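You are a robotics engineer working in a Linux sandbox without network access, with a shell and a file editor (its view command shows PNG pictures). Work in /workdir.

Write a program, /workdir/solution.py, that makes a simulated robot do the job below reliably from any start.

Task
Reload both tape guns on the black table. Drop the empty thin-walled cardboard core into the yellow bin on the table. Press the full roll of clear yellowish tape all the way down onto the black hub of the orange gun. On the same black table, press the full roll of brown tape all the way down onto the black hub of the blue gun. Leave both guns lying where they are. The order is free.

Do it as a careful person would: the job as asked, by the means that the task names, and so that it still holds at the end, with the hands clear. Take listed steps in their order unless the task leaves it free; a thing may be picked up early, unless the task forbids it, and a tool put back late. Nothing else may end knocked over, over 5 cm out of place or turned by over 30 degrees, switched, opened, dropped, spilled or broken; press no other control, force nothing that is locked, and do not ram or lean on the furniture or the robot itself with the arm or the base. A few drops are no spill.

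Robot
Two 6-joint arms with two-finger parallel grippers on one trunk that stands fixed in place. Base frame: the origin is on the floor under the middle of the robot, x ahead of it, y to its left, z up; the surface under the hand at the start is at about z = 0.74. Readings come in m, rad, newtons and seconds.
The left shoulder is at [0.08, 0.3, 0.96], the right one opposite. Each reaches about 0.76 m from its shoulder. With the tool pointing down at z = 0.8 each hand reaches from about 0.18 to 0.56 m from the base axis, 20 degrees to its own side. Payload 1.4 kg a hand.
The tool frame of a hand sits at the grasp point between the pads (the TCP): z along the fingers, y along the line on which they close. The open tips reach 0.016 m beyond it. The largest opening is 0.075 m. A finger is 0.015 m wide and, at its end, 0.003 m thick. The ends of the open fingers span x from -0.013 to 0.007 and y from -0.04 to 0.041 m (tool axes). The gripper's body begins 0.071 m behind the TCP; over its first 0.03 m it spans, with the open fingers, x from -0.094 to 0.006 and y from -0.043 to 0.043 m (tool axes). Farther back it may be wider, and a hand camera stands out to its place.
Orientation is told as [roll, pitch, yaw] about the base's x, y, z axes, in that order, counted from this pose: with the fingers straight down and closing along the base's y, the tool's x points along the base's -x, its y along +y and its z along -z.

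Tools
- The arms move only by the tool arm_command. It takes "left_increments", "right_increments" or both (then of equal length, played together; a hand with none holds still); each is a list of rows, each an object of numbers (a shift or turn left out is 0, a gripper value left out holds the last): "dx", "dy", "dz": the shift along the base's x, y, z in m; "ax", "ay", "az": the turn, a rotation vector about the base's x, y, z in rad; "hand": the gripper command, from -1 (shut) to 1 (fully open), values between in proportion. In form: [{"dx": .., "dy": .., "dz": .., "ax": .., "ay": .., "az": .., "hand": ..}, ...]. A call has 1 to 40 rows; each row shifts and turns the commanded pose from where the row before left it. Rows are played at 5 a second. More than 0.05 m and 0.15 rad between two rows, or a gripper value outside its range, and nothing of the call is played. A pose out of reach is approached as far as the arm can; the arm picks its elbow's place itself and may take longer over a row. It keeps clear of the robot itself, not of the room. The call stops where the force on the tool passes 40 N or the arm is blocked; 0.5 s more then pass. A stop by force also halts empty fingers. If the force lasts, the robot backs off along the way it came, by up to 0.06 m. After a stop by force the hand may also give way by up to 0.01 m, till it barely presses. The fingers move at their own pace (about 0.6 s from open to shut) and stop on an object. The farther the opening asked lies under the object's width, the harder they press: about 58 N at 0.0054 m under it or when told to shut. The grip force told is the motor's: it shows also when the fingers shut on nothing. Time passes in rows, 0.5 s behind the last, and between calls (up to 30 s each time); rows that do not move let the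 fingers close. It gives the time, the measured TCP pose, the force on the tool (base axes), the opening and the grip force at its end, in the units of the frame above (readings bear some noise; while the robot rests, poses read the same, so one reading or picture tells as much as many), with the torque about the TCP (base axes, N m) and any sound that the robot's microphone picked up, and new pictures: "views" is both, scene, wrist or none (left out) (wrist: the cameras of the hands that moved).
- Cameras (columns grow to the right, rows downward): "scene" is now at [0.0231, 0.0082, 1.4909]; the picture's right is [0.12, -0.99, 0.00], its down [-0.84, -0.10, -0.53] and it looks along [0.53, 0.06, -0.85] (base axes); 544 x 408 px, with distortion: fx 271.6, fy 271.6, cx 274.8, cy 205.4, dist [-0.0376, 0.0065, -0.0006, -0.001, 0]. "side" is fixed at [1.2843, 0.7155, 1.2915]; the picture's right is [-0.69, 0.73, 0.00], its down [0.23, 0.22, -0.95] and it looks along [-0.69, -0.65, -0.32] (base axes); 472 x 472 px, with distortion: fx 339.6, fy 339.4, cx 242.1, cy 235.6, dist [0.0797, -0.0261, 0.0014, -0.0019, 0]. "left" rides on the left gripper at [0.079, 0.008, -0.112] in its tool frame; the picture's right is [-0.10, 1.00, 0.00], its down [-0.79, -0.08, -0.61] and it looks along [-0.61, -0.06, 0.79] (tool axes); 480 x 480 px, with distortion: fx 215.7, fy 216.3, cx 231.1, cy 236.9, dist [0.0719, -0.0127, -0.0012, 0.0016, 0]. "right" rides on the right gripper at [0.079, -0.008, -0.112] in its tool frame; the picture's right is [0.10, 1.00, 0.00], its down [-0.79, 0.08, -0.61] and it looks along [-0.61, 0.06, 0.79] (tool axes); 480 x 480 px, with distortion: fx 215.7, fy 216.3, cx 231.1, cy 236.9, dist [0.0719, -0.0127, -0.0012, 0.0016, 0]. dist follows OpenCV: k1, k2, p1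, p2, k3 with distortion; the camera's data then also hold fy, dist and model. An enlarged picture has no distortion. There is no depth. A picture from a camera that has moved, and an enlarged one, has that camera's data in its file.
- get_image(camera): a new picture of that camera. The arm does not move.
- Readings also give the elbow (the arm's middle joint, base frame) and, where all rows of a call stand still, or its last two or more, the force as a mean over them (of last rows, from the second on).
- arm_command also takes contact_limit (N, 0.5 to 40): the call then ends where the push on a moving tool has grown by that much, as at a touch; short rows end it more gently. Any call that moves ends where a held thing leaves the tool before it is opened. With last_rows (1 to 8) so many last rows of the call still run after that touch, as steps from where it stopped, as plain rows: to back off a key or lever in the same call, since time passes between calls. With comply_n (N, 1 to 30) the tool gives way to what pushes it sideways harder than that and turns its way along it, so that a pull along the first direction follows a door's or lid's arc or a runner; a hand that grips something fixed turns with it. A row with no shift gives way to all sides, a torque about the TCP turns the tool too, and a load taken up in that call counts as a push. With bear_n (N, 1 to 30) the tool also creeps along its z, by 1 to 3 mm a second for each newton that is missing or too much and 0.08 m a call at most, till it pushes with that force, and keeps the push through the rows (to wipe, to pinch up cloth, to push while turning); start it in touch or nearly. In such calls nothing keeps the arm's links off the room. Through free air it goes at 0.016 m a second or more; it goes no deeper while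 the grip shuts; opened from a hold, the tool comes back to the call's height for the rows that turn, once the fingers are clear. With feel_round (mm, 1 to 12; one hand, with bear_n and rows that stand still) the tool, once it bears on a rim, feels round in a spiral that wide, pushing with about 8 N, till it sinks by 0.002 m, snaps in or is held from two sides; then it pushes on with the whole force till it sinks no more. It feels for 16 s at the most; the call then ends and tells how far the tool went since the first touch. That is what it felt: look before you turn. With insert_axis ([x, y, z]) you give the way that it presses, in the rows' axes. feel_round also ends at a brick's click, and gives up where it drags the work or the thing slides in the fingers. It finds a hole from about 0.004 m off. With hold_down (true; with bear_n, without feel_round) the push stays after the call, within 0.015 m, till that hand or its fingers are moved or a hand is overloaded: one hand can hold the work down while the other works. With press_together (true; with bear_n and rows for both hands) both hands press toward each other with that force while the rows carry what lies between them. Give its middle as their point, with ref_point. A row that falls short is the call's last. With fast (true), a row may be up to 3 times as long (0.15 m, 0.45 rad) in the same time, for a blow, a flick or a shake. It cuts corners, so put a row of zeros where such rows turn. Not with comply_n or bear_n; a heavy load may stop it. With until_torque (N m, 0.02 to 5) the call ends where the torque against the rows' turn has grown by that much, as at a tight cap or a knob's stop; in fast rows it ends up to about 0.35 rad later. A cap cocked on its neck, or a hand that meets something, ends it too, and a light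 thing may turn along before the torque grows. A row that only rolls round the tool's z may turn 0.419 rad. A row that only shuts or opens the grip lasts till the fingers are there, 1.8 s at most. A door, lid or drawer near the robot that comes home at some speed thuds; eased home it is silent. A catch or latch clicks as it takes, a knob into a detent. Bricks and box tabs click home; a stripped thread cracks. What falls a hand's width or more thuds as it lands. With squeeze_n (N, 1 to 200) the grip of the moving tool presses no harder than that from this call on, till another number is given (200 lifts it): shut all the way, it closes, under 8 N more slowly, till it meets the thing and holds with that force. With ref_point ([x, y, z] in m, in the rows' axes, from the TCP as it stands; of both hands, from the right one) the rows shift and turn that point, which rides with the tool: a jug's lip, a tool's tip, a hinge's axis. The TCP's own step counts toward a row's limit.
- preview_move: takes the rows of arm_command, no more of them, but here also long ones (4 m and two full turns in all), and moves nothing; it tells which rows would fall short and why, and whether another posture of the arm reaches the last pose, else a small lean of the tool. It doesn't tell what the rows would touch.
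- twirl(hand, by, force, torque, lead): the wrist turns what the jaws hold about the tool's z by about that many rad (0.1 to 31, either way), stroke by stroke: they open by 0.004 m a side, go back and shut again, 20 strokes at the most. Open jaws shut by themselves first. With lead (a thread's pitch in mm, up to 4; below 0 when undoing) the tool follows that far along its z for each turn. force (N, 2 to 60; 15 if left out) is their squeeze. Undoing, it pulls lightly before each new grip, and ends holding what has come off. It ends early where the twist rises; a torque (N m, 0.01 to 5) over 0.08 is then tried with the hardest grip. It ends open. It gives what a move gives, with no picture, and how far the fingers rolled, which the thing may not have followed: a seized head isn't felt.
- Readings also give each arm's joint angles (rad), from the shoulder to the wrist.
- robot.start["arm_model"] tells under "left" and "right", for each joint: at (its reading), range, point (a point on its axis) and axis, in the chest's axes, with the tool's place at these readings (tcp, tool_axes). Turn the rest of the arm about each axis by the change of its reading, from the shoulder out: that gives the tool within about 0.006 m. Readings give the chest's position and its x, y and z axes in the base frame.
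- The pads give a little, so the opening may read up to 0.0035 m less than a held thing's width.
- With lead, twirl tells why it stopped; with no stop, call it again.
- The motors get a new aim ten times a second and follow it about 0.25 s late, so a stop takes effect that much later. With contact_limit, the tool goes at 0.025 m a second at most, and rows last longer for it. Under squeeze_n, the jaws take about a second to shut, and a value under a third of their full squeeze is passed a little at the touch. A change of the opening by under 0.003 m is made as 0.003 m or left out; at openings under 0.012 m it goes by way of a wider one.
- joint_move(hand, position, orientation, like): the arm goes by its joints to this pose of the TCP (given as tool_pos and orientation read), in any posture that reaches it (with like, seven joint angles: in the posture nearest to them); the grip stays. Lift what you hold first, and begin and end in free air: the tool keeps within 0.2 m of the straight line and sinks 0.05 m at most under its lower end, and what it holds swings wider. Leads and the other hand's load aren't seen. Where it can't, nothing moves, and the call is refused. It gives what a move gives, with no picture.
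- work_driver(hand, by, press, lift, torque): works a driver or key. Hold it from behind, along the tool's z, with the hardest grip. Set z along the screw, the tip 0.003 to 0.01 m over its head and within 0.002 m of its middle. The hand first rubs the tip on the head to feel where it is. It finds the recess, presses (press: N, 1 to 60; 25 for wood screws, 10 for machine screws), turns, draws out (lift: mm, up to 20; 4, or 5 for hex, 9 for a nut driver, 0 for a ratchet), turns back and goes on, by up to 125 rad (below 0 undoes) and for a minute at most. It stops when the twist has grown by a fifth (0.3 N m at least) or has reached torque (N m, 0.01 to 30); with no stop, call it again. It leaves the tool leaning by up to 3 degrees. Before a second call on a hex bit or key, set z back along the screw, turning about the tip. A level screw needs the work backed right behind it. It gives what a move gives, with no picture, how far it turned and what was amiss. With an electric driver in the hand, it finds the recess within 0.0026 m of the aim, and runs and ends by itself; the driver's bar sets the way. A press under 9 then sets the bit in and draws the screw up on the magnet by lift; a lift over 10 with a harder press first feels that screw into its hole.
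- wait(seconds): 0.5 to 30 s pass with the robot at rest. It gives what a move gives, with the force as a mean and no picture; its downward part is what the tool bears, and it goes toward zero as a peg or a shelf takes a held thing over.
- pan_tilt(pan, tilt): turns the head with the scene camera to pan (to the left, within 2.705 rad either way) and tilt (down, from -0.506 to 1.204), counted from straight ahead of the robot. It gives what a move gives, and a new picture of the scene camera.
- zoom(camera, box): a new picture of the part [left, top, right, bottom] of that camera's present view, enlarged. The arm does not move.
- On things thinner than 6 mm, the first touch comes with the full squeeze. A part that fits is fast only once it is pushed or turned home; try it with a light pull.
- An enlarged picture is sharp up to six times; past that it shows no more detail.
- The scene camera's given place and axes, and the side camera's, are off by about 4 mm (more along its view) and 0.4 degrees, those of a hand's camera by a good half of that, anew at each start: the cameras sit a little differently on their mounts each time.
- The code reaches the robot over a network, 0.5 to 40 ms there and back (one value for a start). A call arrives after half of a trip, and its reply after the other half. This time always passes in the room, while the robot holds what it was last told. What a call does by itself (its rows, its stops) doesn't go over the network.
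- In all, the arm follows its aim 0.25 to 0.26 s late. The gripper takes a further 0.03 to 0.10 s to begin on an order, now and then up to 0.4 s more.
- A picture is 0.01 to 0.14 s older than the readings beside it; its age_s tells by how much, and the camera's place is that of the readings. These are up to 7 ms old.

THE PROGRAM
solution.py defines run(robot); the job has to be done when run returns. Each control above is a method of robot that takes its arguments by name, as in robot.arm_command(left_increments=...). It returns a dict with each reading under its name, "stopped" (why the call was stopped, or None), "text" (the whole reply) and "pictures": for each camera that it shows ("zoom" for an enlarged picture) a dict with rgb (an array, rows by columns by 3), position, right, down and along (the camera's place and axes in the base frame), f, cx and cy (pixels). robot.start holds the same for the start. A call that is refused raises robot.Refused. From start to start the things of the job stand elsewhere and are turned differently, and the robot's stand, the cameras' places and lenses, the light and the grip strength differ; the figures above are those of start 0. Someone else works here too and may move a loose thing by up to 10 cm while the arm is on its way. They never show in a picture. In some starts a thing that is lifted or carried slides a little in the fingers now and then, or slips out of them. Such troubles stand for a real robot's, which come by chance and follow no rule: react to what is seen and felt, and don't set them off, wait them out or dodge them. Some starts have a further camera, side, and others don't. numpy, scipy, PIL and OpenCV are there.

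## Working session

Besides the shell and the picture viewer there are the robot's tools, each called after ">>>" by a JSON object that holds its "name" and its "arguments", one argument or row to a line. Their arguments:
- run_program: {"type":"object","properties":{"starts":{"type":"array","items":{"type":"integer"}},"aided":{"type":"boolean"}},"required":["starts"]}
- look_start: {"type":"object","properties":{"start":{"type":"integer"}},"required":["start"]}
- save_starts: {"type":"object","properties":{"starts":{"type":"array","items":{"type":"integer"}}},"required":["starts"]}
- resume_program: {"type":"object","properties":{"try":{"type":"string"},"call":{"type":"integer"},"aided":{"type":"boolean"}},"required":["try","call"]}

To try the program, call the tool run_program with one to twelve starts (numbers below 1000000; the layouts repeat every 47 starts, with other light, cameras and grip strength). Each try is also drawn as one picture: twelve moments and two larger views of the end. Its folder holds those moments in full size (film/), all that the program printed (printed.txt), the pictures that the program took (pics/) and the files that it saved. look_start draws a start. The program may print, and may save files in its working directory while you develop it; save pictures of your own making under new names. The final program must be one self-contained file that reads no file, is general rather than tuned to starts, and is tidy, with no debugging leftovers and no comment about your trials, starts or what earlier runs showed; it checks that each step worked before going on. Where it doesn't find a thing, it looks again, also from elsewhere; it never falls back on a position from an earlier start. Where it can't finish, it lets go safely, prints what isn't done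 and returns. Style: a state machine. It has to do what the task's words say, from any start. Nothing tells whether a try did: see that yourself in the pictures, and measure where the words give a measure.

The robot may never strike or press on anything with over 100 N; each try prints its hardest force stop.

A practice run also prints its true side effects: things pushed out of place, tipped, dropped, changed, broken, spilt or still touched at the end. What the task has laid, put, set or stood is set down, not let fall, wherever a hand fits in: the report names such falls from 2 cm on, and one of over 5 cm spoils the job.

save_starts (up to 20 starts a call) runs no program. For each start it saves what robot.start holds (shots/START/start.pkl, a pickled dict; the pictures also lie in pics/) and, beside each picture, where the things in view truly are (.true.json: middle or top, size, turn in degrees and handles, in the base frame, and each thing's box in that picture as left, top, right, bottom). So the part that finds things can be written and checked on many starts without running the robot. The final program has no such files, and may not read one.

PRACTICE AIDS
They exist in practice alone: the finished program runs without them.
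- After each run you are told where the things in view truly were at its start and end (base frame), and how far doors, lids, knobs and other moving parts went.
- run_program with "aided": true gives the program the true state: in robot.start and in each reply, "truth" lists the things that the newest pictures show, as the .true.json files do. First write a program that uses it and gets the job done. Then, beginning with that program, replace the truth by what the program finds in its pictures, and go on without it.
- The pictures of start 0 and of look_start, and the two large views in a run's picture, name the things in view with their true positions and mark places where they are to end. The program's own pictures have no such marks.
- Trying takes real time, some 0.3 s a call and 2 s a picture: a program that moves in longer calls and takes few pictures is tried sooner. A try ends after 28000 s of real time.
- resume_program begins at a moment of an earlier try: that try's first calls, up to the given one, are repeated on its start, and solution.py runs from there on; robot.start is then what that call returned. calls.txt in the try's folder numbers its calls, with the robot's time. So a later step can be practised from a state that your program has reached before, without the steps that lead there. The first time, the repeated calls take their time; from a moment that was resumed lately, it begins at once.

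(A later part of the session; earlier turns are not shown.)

```bash
cd /workdir; ls; wc -l src/* solution.py; cat src/g_job.py
```

```text
build.py
cal.py
camerr.pkl
dev.py
dev_tail.py
ed.py
exp_head.py
jerr.py
kin.py
lg.sh
mont.py
pics
runs
shots
solution.py
src
start0
summ.py
t_cost.py
t_geo.py
t_lag.py
t_plan.py
t_plate.py
t_rim.py
t_scale.py
t_see.py
t_things.py
t_told.py
tab.py
v
   105 src/a_base.py
   156 src/b_vision.py
   154 src/c_things.py
   237 src/d_arm.py
   185 src/e_world.py
   227 src/f_plan.py
   308 src/g_job.py
  1470 solution.py
  2842 total

# ---------------------------------------------------------------- the job

HEAD_TILT = 0.95
HEAD_POSES = [(0.0, HEAD_TILT), (0.6, HEAD_TILT), (-0.6, HEAD_TILT), (0.0, 0.7), (0.0, 1.2)]
MOST_TRIES = 6
MOST_SETBACKS = 24
SEATED_WITHIN = 0.003
CORE_PATCH = 400
TOUCH_FORCE, MOUNT_FORCE, PRESS_FORCE = 8.0, 16.0, 14.0
UNDONE = {"core": "the empty core is not in the yellow bin",
          "clear": "the clear roll is not pressed home on the orange gun",
          "brown": "the brown roll is not pressed home on the blue gun"}


class State(Enum):
    SURVEY = auto()
    CHOOSE = auto()
    APPROACH = auto()
    GRASP = auto()
    DROP = auto()
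    ALIGN = auto()
    MOUNT = auto()
    STAND = auto()
    PRESS = auto()
    RECOVER = auto()
    END = auto()


class Job:
    """The state machine. Each state is a method that returns the next state or raises a Setback."""

    def __init__(self, robot):
        self.link = Link(robot)
        self.arms = [Arm(self.link, name) for name in ("left", "right")]
        self.eyes = Eyes(self.link)
        self.world = World()
        self.kind = self.arm = self.errand = self.held = self.empty_bin = None
        self.finished = set()
        self.tries = Counter()
        self.setbacks = []

    def run(self):
        state = State.SURVEY
        while state is not State.END:
            try:
                state = getattr(self, state.name.lower())()
            except Setback as setback:
                print(f"{state.name.lower()}: {setback}")
                self.setbacks.append(state)
                state = State.RECOVER if len(self.setbacks) < MOST_SETBACKS + 4 else State.END
        for kind, text in UNDONE.items():
            if not self.done(kind):
                print(f"Not done: {text}.")

    # -- what several states share

    def done(self, kind):
        rim, height = self.world.tubes.get(kind), self.world.over_seat(kind)
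        if kind == "core":
            return self.world.in_bin(rim.centre) if rim else kind in self.finished
        return kind in self.finished and height is not None and height < SEATED_WITHIN

    def travel(self, arm, goal, opening=None, without=()):
        arm.play(plan_way(arm, self.world, goal, without), opening, still=1)
        arm.lead = np.zeros(6)
        arm.learn(*goal)

    def park(self):
        for arm in self.arms:
            if gap_xy(arm.pose[0], arm.rest[0]) > 0.05:
                self.travel(arm, arm.rest, without=[self.kind])
                arm.told = arm.pose

    def sight(self, rim, within):
        """A tube by the hand camera: its rim as the arm must aim for it, and the hand's skew."""
        seen = find_rim(self.eyes.from_hand(self.arm), rim.centre, rim.normal, within=0.03)
        if seen:
            skew, position = turn_onto(rim.normal, seen.normal), self.arm.pose[0]
            centre = position + skew.T @ (seen.centre - position)
            note('bias', (centre - rim.centre) * 1000, np.degrees(turn_vector(skew)), seen.support)
            if np.linalg.norm(centre - rim.centre) < within:
                return Rim(centre, rim.normal), skew
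        raise Setback(f"the {self.kind} tube isn't where it was")

    def check_hold(self):
        """Measure how the tube lies in the fingers."""
        arm = self.arm
        position, axes = arm.pose
        expected = arm.load.rim(position, axes)
        seen = find_rim(self.eyes.from_hand(arm), expected.centre, expected.normal, lean=0.15, least=0.35)
        if seen is None or not arm.pinches(self.kind):
            raise Setback(f"the {self.kind} tube isn't seen in the hand")
        arm.load = Load(self.kind, (seen.centre - position) @ axes, seen.normal @ axes)
        note('load', arm.load.centre * 1000, np.degrees(arm.load.normal), 'depth', (arm.load.centre - TIP) @ arm.load.normal * 1000, seen.support)

    def held_rim(self):
        """The held tube's rim as the head camera sees it, or None."""
        expected = self.arm.load.rim(*self.arm.pose)
        seen = find_rim(self.eyes.close_up(expected.centre, 0.08), expected.centre, expected.normal, within=0.025)
        return seen if seen and np.linalg.norm(seen.centre - expected.centre) < 0.04 else None

    def let_go(self, play):
        """Open the fingers on a tube that has its support, and draw them out of it."""
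        arm = self.arm
        arm.relax()
        arm.grip(wall(self.kind) + play)
        arm.load = None
        arm.rise(0.06)

    # -- the states

    def survey(self):
        """Take the arms out of the way and look at the whole table."""
        self.park()
        last, world = self.world, World()
        if self.empty_bin is not None:
            self.eyes.overview()
            hidden = (self.empty_bin > 0.5) & (self.eyes.bin_mouth(last.bin) < 0.25)
            self.empty_bin = None
            note('core patch', hidden.sum())
            if hidden.sum() > CORE_PATCH:
                self.finished.add("core")
        wanted = set(RADIUS) - (self.finished & {"core"})
        for pan, tilt in HEAD_POSES:
            self.eyes.aim(pan, tilt)
            world.bin = world.bin or self.eyes.find_bin()
            self.eyes.find_tubes(world, wanted)
            for colour in GUN_OF.values():
                gun = world.guns.get(colour) or self.eyes.find_gun(colour, last.guns.get(colour))
                if gun:
                    world.guns[colour] = gun
            if world.bin and len(world.guns) == len(GUN_OF) and wanted <= set(world.tubes):
                break
        self.world = world
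        return State.CHOOSE

    def choose(self):
        """Pick the next step from what the table shows."""
        world = self.world
        todo = [kind for kind in RADIUS if kind in world.tubes and not self.done(kind) and self.tries[kind] < MOST_TRIES
                and (world.bin if kind == "core" else GUN_OF[kind] in world.guns) and len(self.setbacks) < MOST_SETBACKS]
        for kind in todo:
            if world.over_seat(kind) is not None:
                self.kind = kind
                self.tries[kind] += 1
                return State.PRESS
        for relay in (False, True):
            for kind in todo:
                self.errand = plan_errand(self.arms, world, kind, self.eyes.whole.position, relay)
                if self.errand:
                    self.kind, self.arm = kind, self.errand.arm
                    self.finished.discard(kind)
                    self.tries[kind] += 1
                    self.face_goal()
                    return State.APPROACH
        return State.END

    def face_goal(self):
        """Turn the head to where the tube is to go, and take a fresh look at that place."""
        goal = self.world.bin if self.kind == "core" else self.world.guns[GUN_OF[self.kind]]
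        self.eyes.aim(bearing(goal.foot), HEAD_TILT)
        if self.kind == "core":
            self.empty_bin = self.eyes.bin_mouth(goal)
        else:
            foot = self.eyes.knob_near(goal.foot, GUN_OF[self.kind])
            if foot is None:
                raise Setback(f"the {GUN_OF[self.kind]} gun's hub isn't where it was")
            goal.foot = foot

    def approach(self):
        """Bring the open fingers round the tube's wall, guided by the hand camera."""
        arm, load, axes, rim = self.arm, self.errand.load, self.errand.axes, self.world.tubes[self.kind]
        self.travel(arm, pose_for(load, rim.centre + HOVER * rim.normal, axes), wall(self.kind) + GRASP_PLAY)
        for leeway, height, within in ((0.04, 0.04, 0.005), (0.012, 0.0, 0.003)):
            rim, skew = self.sight(rim, leeway)
            arm.settle(pose_for(load, rim.centre + height * rim.normal, axes)[0], skew @ axes, within)
        rim, _ = self.sight(rim, 0.012)
        miss = pose_for(load, rim.centre, axes)[0] - arm.pose[0]
        note('miss', miss * 1000, arm.lead * 1000)
        if np.linalg.norm(miss) > 0.009:
            raise Setback("the fingers don't get down beside the wall")
        return State.GRASP

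    def grasp(self):
        """Shut the fingers, lift a little and see that the tube came along."""
        arm = self.arm
        arm.grip(0.0)
        if not arm.pinches(self.kind):
            raise Setback(f"the fingers shut to {arm.gap * 1000:.0f} mm, which isn't the wall")
        arm.load = self.errand.load
        arm.rise(0.05)
        self.check_hold()
        return {"bin": State.DROP, "hub": State.ALIGN, "table": State.STAND}[self.errand.goal]

    def drop(self):
        """Carry the core into the bin's mouth and let it go."""
        arm = self.arm
        cost, way = plan_drop(arm, self.world, arm.load, self.eyes.whole.position)
        if not np.isfinite(cost):
            raise Setback("the bin can't be reached with this hold")
        position, axes, sink = way
        self.travel(arm, (position + sink * UP, axes), without=["core"])
        if self.eyes.has_moved(self.world.bin.foot, "yellow"):
            raise Setback("the bin isn't where it was")
        self.check_hold()
        seen = self.held_rim()
        if seen:
            position = position + arm.load.rim(*arm.pose).centre - seen.centre
        note('drop shift', (position - way[0]) * 1000, 'sink', sink, 'aim', self.world.bin.to_own(way[0] + axes @ (arm.load.centre - 0.036 * arm.load.normal)) * 1000)
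        for share in (0.5, 0.0):
            arm.steer(position + share * sink * UP, axes)
        arm.grip(DROP_OPENING)
        arm.grip(0.0)
        if arm.pinches("core"):
            raise Setback("the core hangs on a finger")
        arm.load = None
        arm.rise(sink)
        return State.SURVEY

    def align(self):
        """Carry the roll over its hub and line it up, guided by the head camera."""
        arm, colour = self.arm, GUN_OF[self.kind]
        hub = self.world.guns[colour].foot
        cost, axes = plan_mount(arm, self.world, arm.load, self.eyes.whole.position)
        if not np.isfinite(cost):
            raise Setback("the hub can't be reached with this hold")
        self.travel(arm, pose_for(arm.load, standing_at(hub, 0.14).centre, axes), without=[self.kind])
        if self.eyes.has_moved(hub, colour):
            raise Setback(f"the {colour} gun isn't where it was")
        self.check_hold()
        for height in (0.125, 0.11, 0.096, 0.084, 0.084, 0.096, 0.084, 0.084, 0.084):
            rim = self.held = self.held_rim()
            if rim is None:
                raise Setback(f"the head camera doesn't see the held {self.kind} roll")
            note('align', (rim.foot - hub) * 1000, np.degrees(rim.normal[:2]), rim.support)
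            if rim.foot[2] < TABLE + 0.092 and gap_xy(rim.foot, hub) < 0.0025 and rim.tilt < 0.025:
                return State.MOUNT
            (position, axes), straight = arm.pose, turn_onto(rim.normal, UP)
            arm.steer(hub + height * UP + straight @ (position - rim.foot), straight @ axes)
        raise Setback("the roll can't be lined up with the hub")

    def mount(self):
        """Push the roll down over the hub as far as the inner finger can go, and let it go."""
        arm = self.arm
        lowest = max(HUB_TOP - TUBE_HEIGHT + (arm.load.centre - TIP) @ arm.load.normal, SEAT)
        left = arm.push_down(self.held.foot[2] - TABLE - lowest, MOUNT_FORCE)
        note('mount left', left * 1000)
        if lowest + left > 0.045:
            raise Setback("the roll jams on top of the hub")
        self.let_go(RELEASE_PLAY)
        return State.SURVEY

    def stand(self):
        """Set the held tube down on the free place nearest to the errand's spot."""
        arm = self.arm
        for spot in sorted([self.errand.spot, *free_spots(self.world, self.kind)], key=lambda s: gap_xy(s, self.errand.spot)):
            cost, axes = plan_stand(arm, self.world, arm.load, spot)
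            if np.isfinite(cost):
                goal = pose_for(arm.load, standing_at(spot, 0.045).centre, axes)
                self.travel(arm, goal, without=[self.kind])
                arm.steer(*goal)
                arm.push_down(0.09, TOUCH_FORCE)
                self.let_go(GRASP_PLAY)
                return State.SURVEY
        raise Setback("no free place is within reach")

    def press(self):
        """Press on the roll's face with both fingertips."""
        rim = self.world.tubes[self.kind]
        options = [(plan_press(arm, self.world, self.kind, rim), arm) for arm in self.arms]
        (cost, axes, offset), arm = min(options, key=lambda option: option[0][0])
        if not np.isfinite(cost):
            raise Setback("no hand reaches the roll to press it")
        self.arm = arm
        self.travel(arm, (rim.centre + offset + HOVER * UP, axes), OPEN)
        for leeway, height in ((0.04, 0.035), (0.012, 0.012)):
            rim, skew = self.sight(rim, leeway)
            arm.settle(rim.centre + offset + height * UP, skew @ axes, 0.005)
        arm.push_down(0.1, PRESS_FORCE * (1.7 if self.kind in self.finished else 1.0))
        note('pressed', arm.push, (arm.pose[0] - rim.centre - offset) * 1000)
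        arm.relax()
        arm.rise(0.06)
        self.finished.add(self.kind)
        return State.SURVEY

    def recover(self):
        """Get the hand clear after a setback; a tube that is still held is set down first."""
        arm = self.arm
        if arm is None or gap_xy(arm.pose[0], arm.rest[0]) < 0.05:
            return State.SURVEY
        if arm.load and arm.pinches(self.kind):
            if self.setbacks[-2:] != [State.STAND] * 2:
                self.errand.spot = self.world.tubes[self.kind].foot
                arm.relax() if arm.push > TOUCH_FORCE else None
                arm.rise(0.05)
                return State.STAND
            arm.push_down(0.3, TOUCH_FORCE)
        if arm.opening == 0:
            self.let_go(GRASP_PLAY)
        else:
            arm.relax()
            arm.rise(0.06)
        return State.SURVEY


def run(robot):
    Job(robot).run()
```

```bash
cd /workdir; cat src/a_base.py src/d_arm.py; cat dev_tail.py summ.py lg.sh ed.py
```

```text
"""Reload two tape guns and drop the spent core into the bin.

The head camera finds the things and guides each roll onto its hub; the hand cameras
guide the grasps. Every tube is taken by its wall. The job runs as a state machine that
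surveys the table after each step and picks the next one from what it sees.
"""
from collections import Counter
from dataclasses import dataclass, field
from enum import Enum, auto

import cv2
import numpy as np
from scipy.ndimage import map_coordinates, maximum_filter
from scipy.optimize import least_squares, minimize
from scipy.spatial.transform import Rotation, Slerp

# Sizes of the things, in metres.
TABLE = 0.740
TUBE_HEIGHT = 0.072
BORE = 0.0384
CARD = 0.0421
RADIUS = {"core": CARD, "clear": 0.058, "brown": 0.056}
SEAT = 0.0063
HUB_TOP = 0.072
KNOB_TOP = 0.0893
BIN_SIZE = np.array([0.235, 0.150, 0.125])
GUN_OF = {"clear": "orange", "brown": "blue"}

# Openings of the gripper: the widest, and the play beside a wall when taking it and letting it go.
OPEN = 0.075
GRASP_PLAY = 0.026
RELEASE_PLAY = 0.016
DROP_OPENING = 0.03

# The least scores at which a knob and the bin count as found.
KNOB_MATCH = 0.58
BIN_MATCH = 0.95

UP = np.array([0.0, 0.0, 1.0])
FINGERS_DOWN = np.diag([-1.0, 1.0, -1.0])


# ---------------------------------------------------------------- geometry

def wall(kind):
    return RADIUS[kind] - BORE


def unit(v):
    return v / np.maximum(np.linalg.norm(v, axis=-1, keepdims=True), 1e-12)


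def turn(vector):
    return Rotation.from_rotvec(vector).as_matrix()


def turn_vector(matrix):
    return Rotation.from_matrix(matrix).as_rotvec()


def turn_onto(a, b):
    """The smallest rotation that takes the unit vector a to b."""
    return turn(unit(np.cross(a, b)) * angle_between(a, b))


def angle_between(a, b):
    return float(np.arctan2(np.linalg.norm(np.cross(a, b)), a @ b))


def flat(v):
    return np.asarray(v) * [1.0, 1.0, 0.0]


def gap_xy(a, b):
    return float(np.linalg.norm(flat(a - b)))


def heading(angle):
    angle = np.asarray(angle, float)
    return np.stack([np.cos(angle), np.sin(angle), np.zeros_like(angle)], -1)


def bearing(v):
    return float(np.arctan2(v[1], v[0]))


def spokes(normal, count):
    """Unit vectors evenly spread round a normal."""
    return heading(np.arange(count) * 2 * np.pi / count) @ turn_onto(UP, normal).T


def grid(*axes):
    return np.stack(np.meshgrid(*axes, indexing="ij"), -1)


def span(half, step):
    count = int(round(half / step))
    return np.arange(-count, count + 1) * step


def peaks(score, apart, count):
    """Indices of the highest local maxima of an array."""
    found = np.argwhere((score == maximum_filter(score, apart)) & (score > 0))
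    return [tuple(i) for i in sorted(found, key=lambda i: -score[tuple(i)])[:count]]


# ---------------------------------------------------------------- the arms

class Setback(Exception):
    """A step did not go as planned."""


def tool_axes(yaw, pitch):
    """Tool axes for fingers that close level and lean forward by pitch along a heading."""
    yaw, pitch = np.broadcast_arrays(yaw, pitch)
    ahead, cos, sin = heading(yaw), np.cos(pitch)[..., None], np.sin(pitch)[..., None]
    return np.stack([-cos * ahead - sin * UP, np.cross(UP, ahead), sin * ahead - cos * UP], -1)


def apply(axes, vector):
    return (axes @ np.asarray(vector)[..., None])[..., 0]


class Linkage:
    """Closed-form kinematics of an arm, in the angles swing, shoulder, elbow, bend, lean, roll."""

    def __init__(self, model, chest):
        joints = [0, 1, 3, 4, 5, 6]
        point = np.array(model["point"])[joints] + chest
        axis = unit(np.array(model["axis"])[joints])
        tcp, axes = np.array(model["tcp"]) + chest, np.array(model["tool_axes"]).T
        wrist = point[5] + axis[5] * ((point[4] - point[5]) @ axis[5])
        self.base = np.array([point[0, 0], point[0, 1], point[1, 2]])
        self.offset = gap_xy(point[1], point[0])
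        self.upper, self.fore, self.link = np.linalg.norm(np.diff([*point[1:4], wrist], axis=0), axis=1)
        self.wrist = (wrist - tcp) @ axes
        now = self.angles(tcp, axes)
        sense = []
        for i in range(6):
            nudge = turn(0.01 * axis[i])
            sense.append(np.sign(self.angles(point[i] + nudge @ (tcp - point[i]), nudge @ axes)[i] - now[i]))
        ranges = np.array(model["range"])[joints] - np.array(model["at"])[joints, None]
        self.low, self.high = np.sort(now[:, None] + np.array(sense)[:, None] * ranges, axis=1).T
        self.low[2] = max(self.low[2], 0.25)

    def angles(self, position, axes):
        wrist = position + apply(axes, self.wrist) - self.base
        swing = np.arctan2(wrist[..., 1], wrist[..., 0])
        ahead, fingers = heading(swing), axes[..., 2]
        pitch = np.arctan2((fingers * ahead).sum(-1), -fingers[..., 2])
        lean = np.arcsin(np.clip((fingers * np.cross(UP, ahead)).sum(-1), -1, 1))
        out = np.hypot(wrist[..., 0], wrist[..., 1]) - self.offset - self.link * np.sin(pitch)
        rise = wrist[..., 2] + self.link * np.cos(pitch)
        cosine = (out ** 2 + rise ** 2 - self.upper ** 2 - self.fore ** 2) / (2 * self.upper * self.fore)
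        elbow = np.arccos(np.clip(cosine, -1, 1)) - np.maximum(cosine - 1, 0)
        shoulder = np.arctan2(out, rise) - np.arctan2(self.fore * np.sin(elbow), self.upper + self.fore * np.cos(elbow))
        back = tool_axes(swing, pitch)[..., 0]
        roll = np.arctan2((axes[..., 0] * np.cross(fingers, back)).sum(-1), (axes[..., 0] * back).sum(-1))
        return np.stack([swing, shoulder, elbow, np.pi - pitch - shoulder - elbow, lean, roll], -1)

    def joints(self, angles):
        """Places of the shoulder, the elbow, the forearm's end and the wrist."""
        ahead = heading(angles[..., 0])
        slopes = np.cumsum(angles[..., 1:4], -1)[..., None]
        links = np.array([self.upper, self.fore, self.link])[:, None] * (np.sin(slopes) * ahead[..., None, :] + np.cos(slopes) * UP)
        shoulder = (self.base + self.offset * ahead)[..., None, :]
        return np.concatenate([shoulder, shoulder + np.cumsum(links, -2)], -2)

    def pose(self, angles):
        level = tool_axes(angles[..., 0], np.pi - angles[..., 1:4].sum(-1))
        axes = level @ Rotation.from_euler("XZ", angles[..., 4:] * [-1, 1]).as_matrix()
        return self.joints(angles)[..., 3, :] - apply(axes, self.wrist), axes

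    def slack(self, position, axes):
        """How far the joint nearest to its end is from it; below zero the pose is out of reach."""
        angles = self.angles(position, axes)
        return np.minimum(angles - self.low, self.high - angles).min(-1)

    def nearest(self, position, axes):
        """The pose itself or, where that is out of reach, one close to it."""
        if self.slack(position, axes) >= 0:
            return position, axes
        angles = self.angles(position, axes)
        angles[1:4] += np.array([-0.5, 1.0, -0.5]) * max(self.low[2] - angles[2], 0)
        return self.pose(np.clip(angles, self.low, self.high))


@dataclass
class Load:
    """A tube in the fingers: its rim's centre and normal in the tool's axes."""
    kind: str
    centre: np.ndarray
    normal: np.ndarray

    def rim(self, position, axes):
        return Rim(position + apply(axes, self.centre), apply(axes, self.normal))

    def balls(self):
        out, size = spokes(self.normal, 12), 0.012
        rings = [self.centre - depth * self.normal + (RADIUS[self.kind] - size) * out for depth in (size, TUBE_HEIGHT - size)]
        rings.append(self.centre - (TUBE_HEIGHT - size) * self.normal + 0.02 * out[::3])
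        return np.pad(np.concatenate(rings), ((0, 0), (0, 1)), constant_values=size)


def hand_balls(opening):
    """Balls (x, y, z, radius) that fill the gripper and its camera, in the tool's axes."""
    finger = [(0.003, 0.002, 0.012, 0.004), (-0.006, 0.002, 0.012, 0.004), (0.001, 0.004, -0.006, 0.006),
              (-0.014, 0.003, -0.006, 0.005), (-0.001, 0.008, -0.026, 0.009), (-0.024, 0.006, -0.026, 0.008),
              (-0.004, 0.012, -0.047, 0.012), (-0.04, 0.01, -0.047, 0.012), (-0.006, 0.016, -0.068, 0.014),
              (-0.045, 0.014, -0.068, 0.014), (-0.084, 0.008, -0.068, 0.011)]
    fingers = [(x, side * (opening / 2 + y), z, r) for side in (1, -1) for x, y, z, r in finger]
    body = [(x, y, -0.09, 0.022) for x in (-0.015, -0.045, -0.075) for y in (-0.024, 0.024)]
    wrist = [(-0.044, 0, -0.13, 0.034), (-0.044, 0, -0.17, 0.04)]
    camera = [(0.02, 0, -0.126, 0.01), (0.05, 0, -0.124, 0.01), (0.085, 0, -0.12, 0.026)]
    return np.array(fingers + body + wrist + camera)


class Arm:
    """One arm: what it was last told, what it reads, and its moves."""

    def __init__(self, link, name):
        self.link, self.name = link, name
        self.linkage = Linkage(link.reply["arm_model"][name], np.array(link.reply["chest position"]))
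        self.load = None
        self.opening = OPEN
        self.told = self.pose
        self.lead = np.zeros(6)
        outward = np.sign(self.linkage.base[1]) * 1.45
        self.rest = flat(self.linkage.base) + 0.26 * heading(outward) + (TABLE + 0.235) * UP, tool_axes(outward, 0.0)

    @property
    def pose(self):
        reply = self.link.reply
        axes = Rotation.from_euler("xyz", reply[self.name + "_orientation"]).as_matrix() @ FINGERS_DOWN
        return np.array(reply[self.name + "_tool_pos"], float), axes

    @property
    def gap(self):
        return self.link.reply[self.name + "_finger_gap"]

    @property
    def push(self):
        return self.link.reply[self.name + "_wrist_force"][2]

    def pinches(self, kind):
        """Whether the fingers are shut on something as thick as that tube's wall."""
        return self.opening == 0 and max(wall(kind) - 0.005, 0.002) < self.gap < wall(kind) + 0.005

    def balls(self, position, axes, opening, load=None):
        """The hand, and what it holds, as balls in the base frame."""
        local = hand_balls(opening) if load is None else np.vstack([hand_balls(opening), load.balls()])
        return position[..., None, :] + local[:, :3] @ np.swapaxes(axes, -1, -2), local[:, 3]

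    def play(self, poses, opening=None, still=0):
        """Send the tool through the poses, a row each, then stand for some rows."""
        rows, (position, axes) = [], self.told
        for next_position, next_axes in (self.linkage.nearest(*pose) for pose in poses):
            step = np.r_[next_position - position, turn_vector(next_axes @ axes.T)]
            parts = int(max(np.linalg.norm(step[:3]) / 0.049, np.linalg.norm(step[3:]) / 0.148)) + 1
            rows += [dict(zip(("dx", "dy", "dz", "ax", "ay", "az"), map(float, step / parts))) for _ in range(parts)]
            position, axes = next_position, next_axes
        rows += [{"dx": 0.0} for _ in range(still)]
        if opening is not None:
            rows[0]["hand"] = float(np.clip(2 * opening / OPEN - 1, -1, 1))
            self.opening = opening
        for first in range(0, len(rows), 40):
            reply = self.link.call("arm_command", **{self.name + "_increments": rows[first:first + 40]})
            if reply["stopped"] or "as far as the arm can" in reply["text"]:
                self.told, self.lead = self.pose, np.zeros(6)
                raise Setback(f"the {self.name} arm stopped: {reply['stopped'] or 'out of reach'}")
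        self.told = position, axes

    def line(self, position, axes, pace=0.02, opening=None, still=1):
        """Tell the tool a straight way to a pose."""
        start, start_axes = self.told
        spin = turn_vector(axes @ start_axes.T)
        count = int(max(np.linalg.norm(position - start) / pace, np.linalg.norm(spin) / 0.08)) + 1
        shares = np.arange(1, count + 1) / count
        self.play([(start + (position - start) * s, turn(spin * s) @ start_axes) for s in shares], opening, still)

    def steer(self, position, axes, pace=0.012):
        """Move to a pose, leading the soft joints by what they fell short the last time."""
        self.line(position + self.lead[:3], turn(self.lead[3:]) @ axes, pace)
        return self.learn(position, axes)

    def settle(self, position, axes, within=0.003):
        """Steer to a pose until the tool is there; gives what it still misses."""
        for _ in range(4):
            miss = self.steer(position, axes)
            if abs(miss[:3]).max() < within:
                break
        return miss

    def learn(self, position, axes):
        """Add to the lead how far the tool is from a pose that it was to reach."""
        reached, reached_axes = self.pose
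        miss = np.r_[position - reached, turn_vector(axes @ reached_axes.T)]
        limit = np.repeat([0.028, 0.1], 3)
        self.lead = np.clip(self.lead + miss, -limit, limit)
        return miss

    def rise(self, height):
        position, axes = self.told
        self.line(position + height * UP, axes, pace=0.015)

    def push_down(self, distance, force):
        """Sink by a distance, or until the tool presses with a force; gives the distance left."""
        (position, axes), start = self.told, self.pose[0][2]
        left, ordered = distance, 0.0
        while left > 0.003:
            lag = ordered - (distance - left)
            if lag > 0.06 or (lag > 0.012 and self.push > force):
                break
            ordered += min(left, 0.01)
            self.line(position - ordered * UP, axes, pace=0.006)
            left = distance - (start - self.pose[0][2])
        return left

    def relax(self):
        """Stop straining against what the tool rests on."""
        self.line(*self.pose)
        self.lead = np.zeros(6)

    def grip(self, opening):
        self.play([], opening, still=4)


class Link:
    """The robot, with its newest readings."""

    def __init__(self, robot):
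        self.robot, self.reply = robot, robot.start

    def call(self, name, **arguments):
        try:
            reply = getattr(self.robot, name)(**arguments)
        except self.robot.Refused as refusal:
            raise Setback(f"{name} was refused: {refusal}") from refusal
        if "left_tool_pos" in reply:
            self.reply = reply
        return reply



# ---- dev wrapper
import pickle as _pk, time as _tm, traceback as _tb
np.set_printoptions(suppress=True, linewidth=200, precision=1)
_LOG = []
_F = []
_N = {'empty tape core': 'core', 'clear tape roll': 'clear', 'brown tape stock roll': 'brown', 'orange tape gun hub': 'Ohub',
      'blue tape gun hub': 'Bhub', 'parts bin': 'bin'}


_print = print


def print(*a):
    if str(a[0]).startswith('Not done'):
        _print(*a)
    note('PRINT', *a)


def note(*a):
    if not _F:
        _F.append(open('log.txt', 'w'))
    _print('      #', *[round(float(x), 3) if isinstance(x, (float, np.floating)) else x for x in a], file=_F[0], flush=True)


class _Proxy:
    def __init__(s, robot):
        s.robot, s.start, s.Refused, s.n, s.last = robot, robot.start, robot.Refused, 0, {}
        s.show(robot.start)

    def show(s, r):
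        out = []
        for t in r.get('truth', []):
            if t['name'] in _N:
                v = (t.get('centre', t.get('top')), t.get('tilt'), t.get('yaw') if _N[t['name']] in ('Ohub', 'Bhub', 'bin') else None)
                if s.last.get(t['name']) != v:
                    out.append('%s %s t%s y%s' % (_N[t['name']], *v))
                s.last[t['name']] = v
        if out:
            note('   TRUE', ' | '.join(out))

    def __getattr__(s, name):
        def call(**k):
            r = getattr(s.robot, name)(**k)
            s.n += 1
            _LOG.append((name, k, {a: b for a, b in r.items() if a != 'pictures'}))
            line = '%d %s' % (s.n, name)
            if name == 'arm_command':
                h = 'left' if 'left_increments' in k else 'right'
                line += ' %s n%d t%.1f pos%s gap %.4f F%s' % (h[0], len(k[h + '_increments']), r['time_s'], r[h + '_tool_pos'], r[h + '_finger_gap'], r[h + '_wrist_force'])
                extra = [l for l in r['text'].split('\n') if l.split(':')[0] not in r]
                if extra or r['stopped']:
                    line += ' !! %s %s' % (r['stopped'], extra)
            else:
                line += ' ' + str(k.get('camera', k))
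            note(line)
            s.show(r)
            return r
        return call


def _wrap(name):
    f = getattr(Job, name)

    def g(self):
        t = _tm.process_time()
        note('=====', name.upper(), self.kind)
        try:
            r = f(self)
        except Setback as e:
            note('SETBACK', e)
            raise
        if name == 'survey':
            w = self.world
            note('world', {k: (np.round(v.centre * 1000, 1).tolist(), round(np.degrees(v.tilt), 1)) for k, v in w.tubes.items()},
                 {k: np.round(v.foot[:2] * 1000, 1).tolist() for k, v in w.guns.items()}, w.bin and (np.round(w.bin.foot[:2], 3).tolist(), round(np.degrees(w.bin.heading))))
        if name == 'choose' and r is State.APPROACH:
            e = self.errand
            note('errand', self.kind, e.arm.name, 'pitch', round(np.degrees(np.arctan2(-e.load.normal[0], -e.load.normal[2]))), 'side', int(np.sign(e.load.centre[1])), 'yaw', round(np.degrees(bearing(np.cross(e.axes[:, 1], UP)))), 'cost', e.cost, e.goal, e.spot)
        note('cpu', _tm.process_time() - t)
        return r
    setattr(Job, name, g)


for _s in State:
    if _s is not State.END:
        _wrap(_s.name.lower())


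def run(robot):
    try:
        Job(_Proxy(robot)).run()
    except Exception:
        note(_tb.format_exc())
        raise
    finally:
        _pk.dump(_LOG, open('log.pkl', 'wb'))
import sys,glob,re
for d in sorted(glob.glob(f'/workdir/runs/{sys.argv[1]}_start*'),key=lambda d:int(d.split('start')[1])):
    try: L=[l.strip()[2:] for l in open(d+'/log.txt')]
    except Exception: print(d,'no log'); continue
    print('==',d.split('/')[-1],' '.join(l.split()[1][:4].lower() for l in L if l.startswith('=====') and 'CHOOSE' not in l))
    for i,l in enumerate(L):
        if l.startswith('SETBACK') or '!!' in l or 'Error' in l: print('    ',i+1,l[:250])
#!/bin/bash
# lg.sh run from to
sed -n "${2:-1},${3:-\$}p" runs/$1/log.txt | grep -v 'zoom scene\|get_image\|cpu' | sed 's/^ *# //; s/np.float64//g; s/arm_command //' | cut -c1-${4:-170}
def sub(f,a,b,n=1):
    f='/workdir/src/'+f if '/' not in f else f
    s=open(f).read(); assert s.count(a)>=1,(f,a); assert n==0 or s.count(a)==n,(f,a,s.count(a)); open(f,'w').write(s.replace(a,b))
def between(f,a,b,new):
    """replace from the start of a up to (not including) b"""
    f='/workdir/src/'+f if '/' not in f else f
    s=open(f).read(); i=s.index(a); j=len(s) if b is None else s.index(b,i); open(f,'w').write(s[:i]+new+s[j:])
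```

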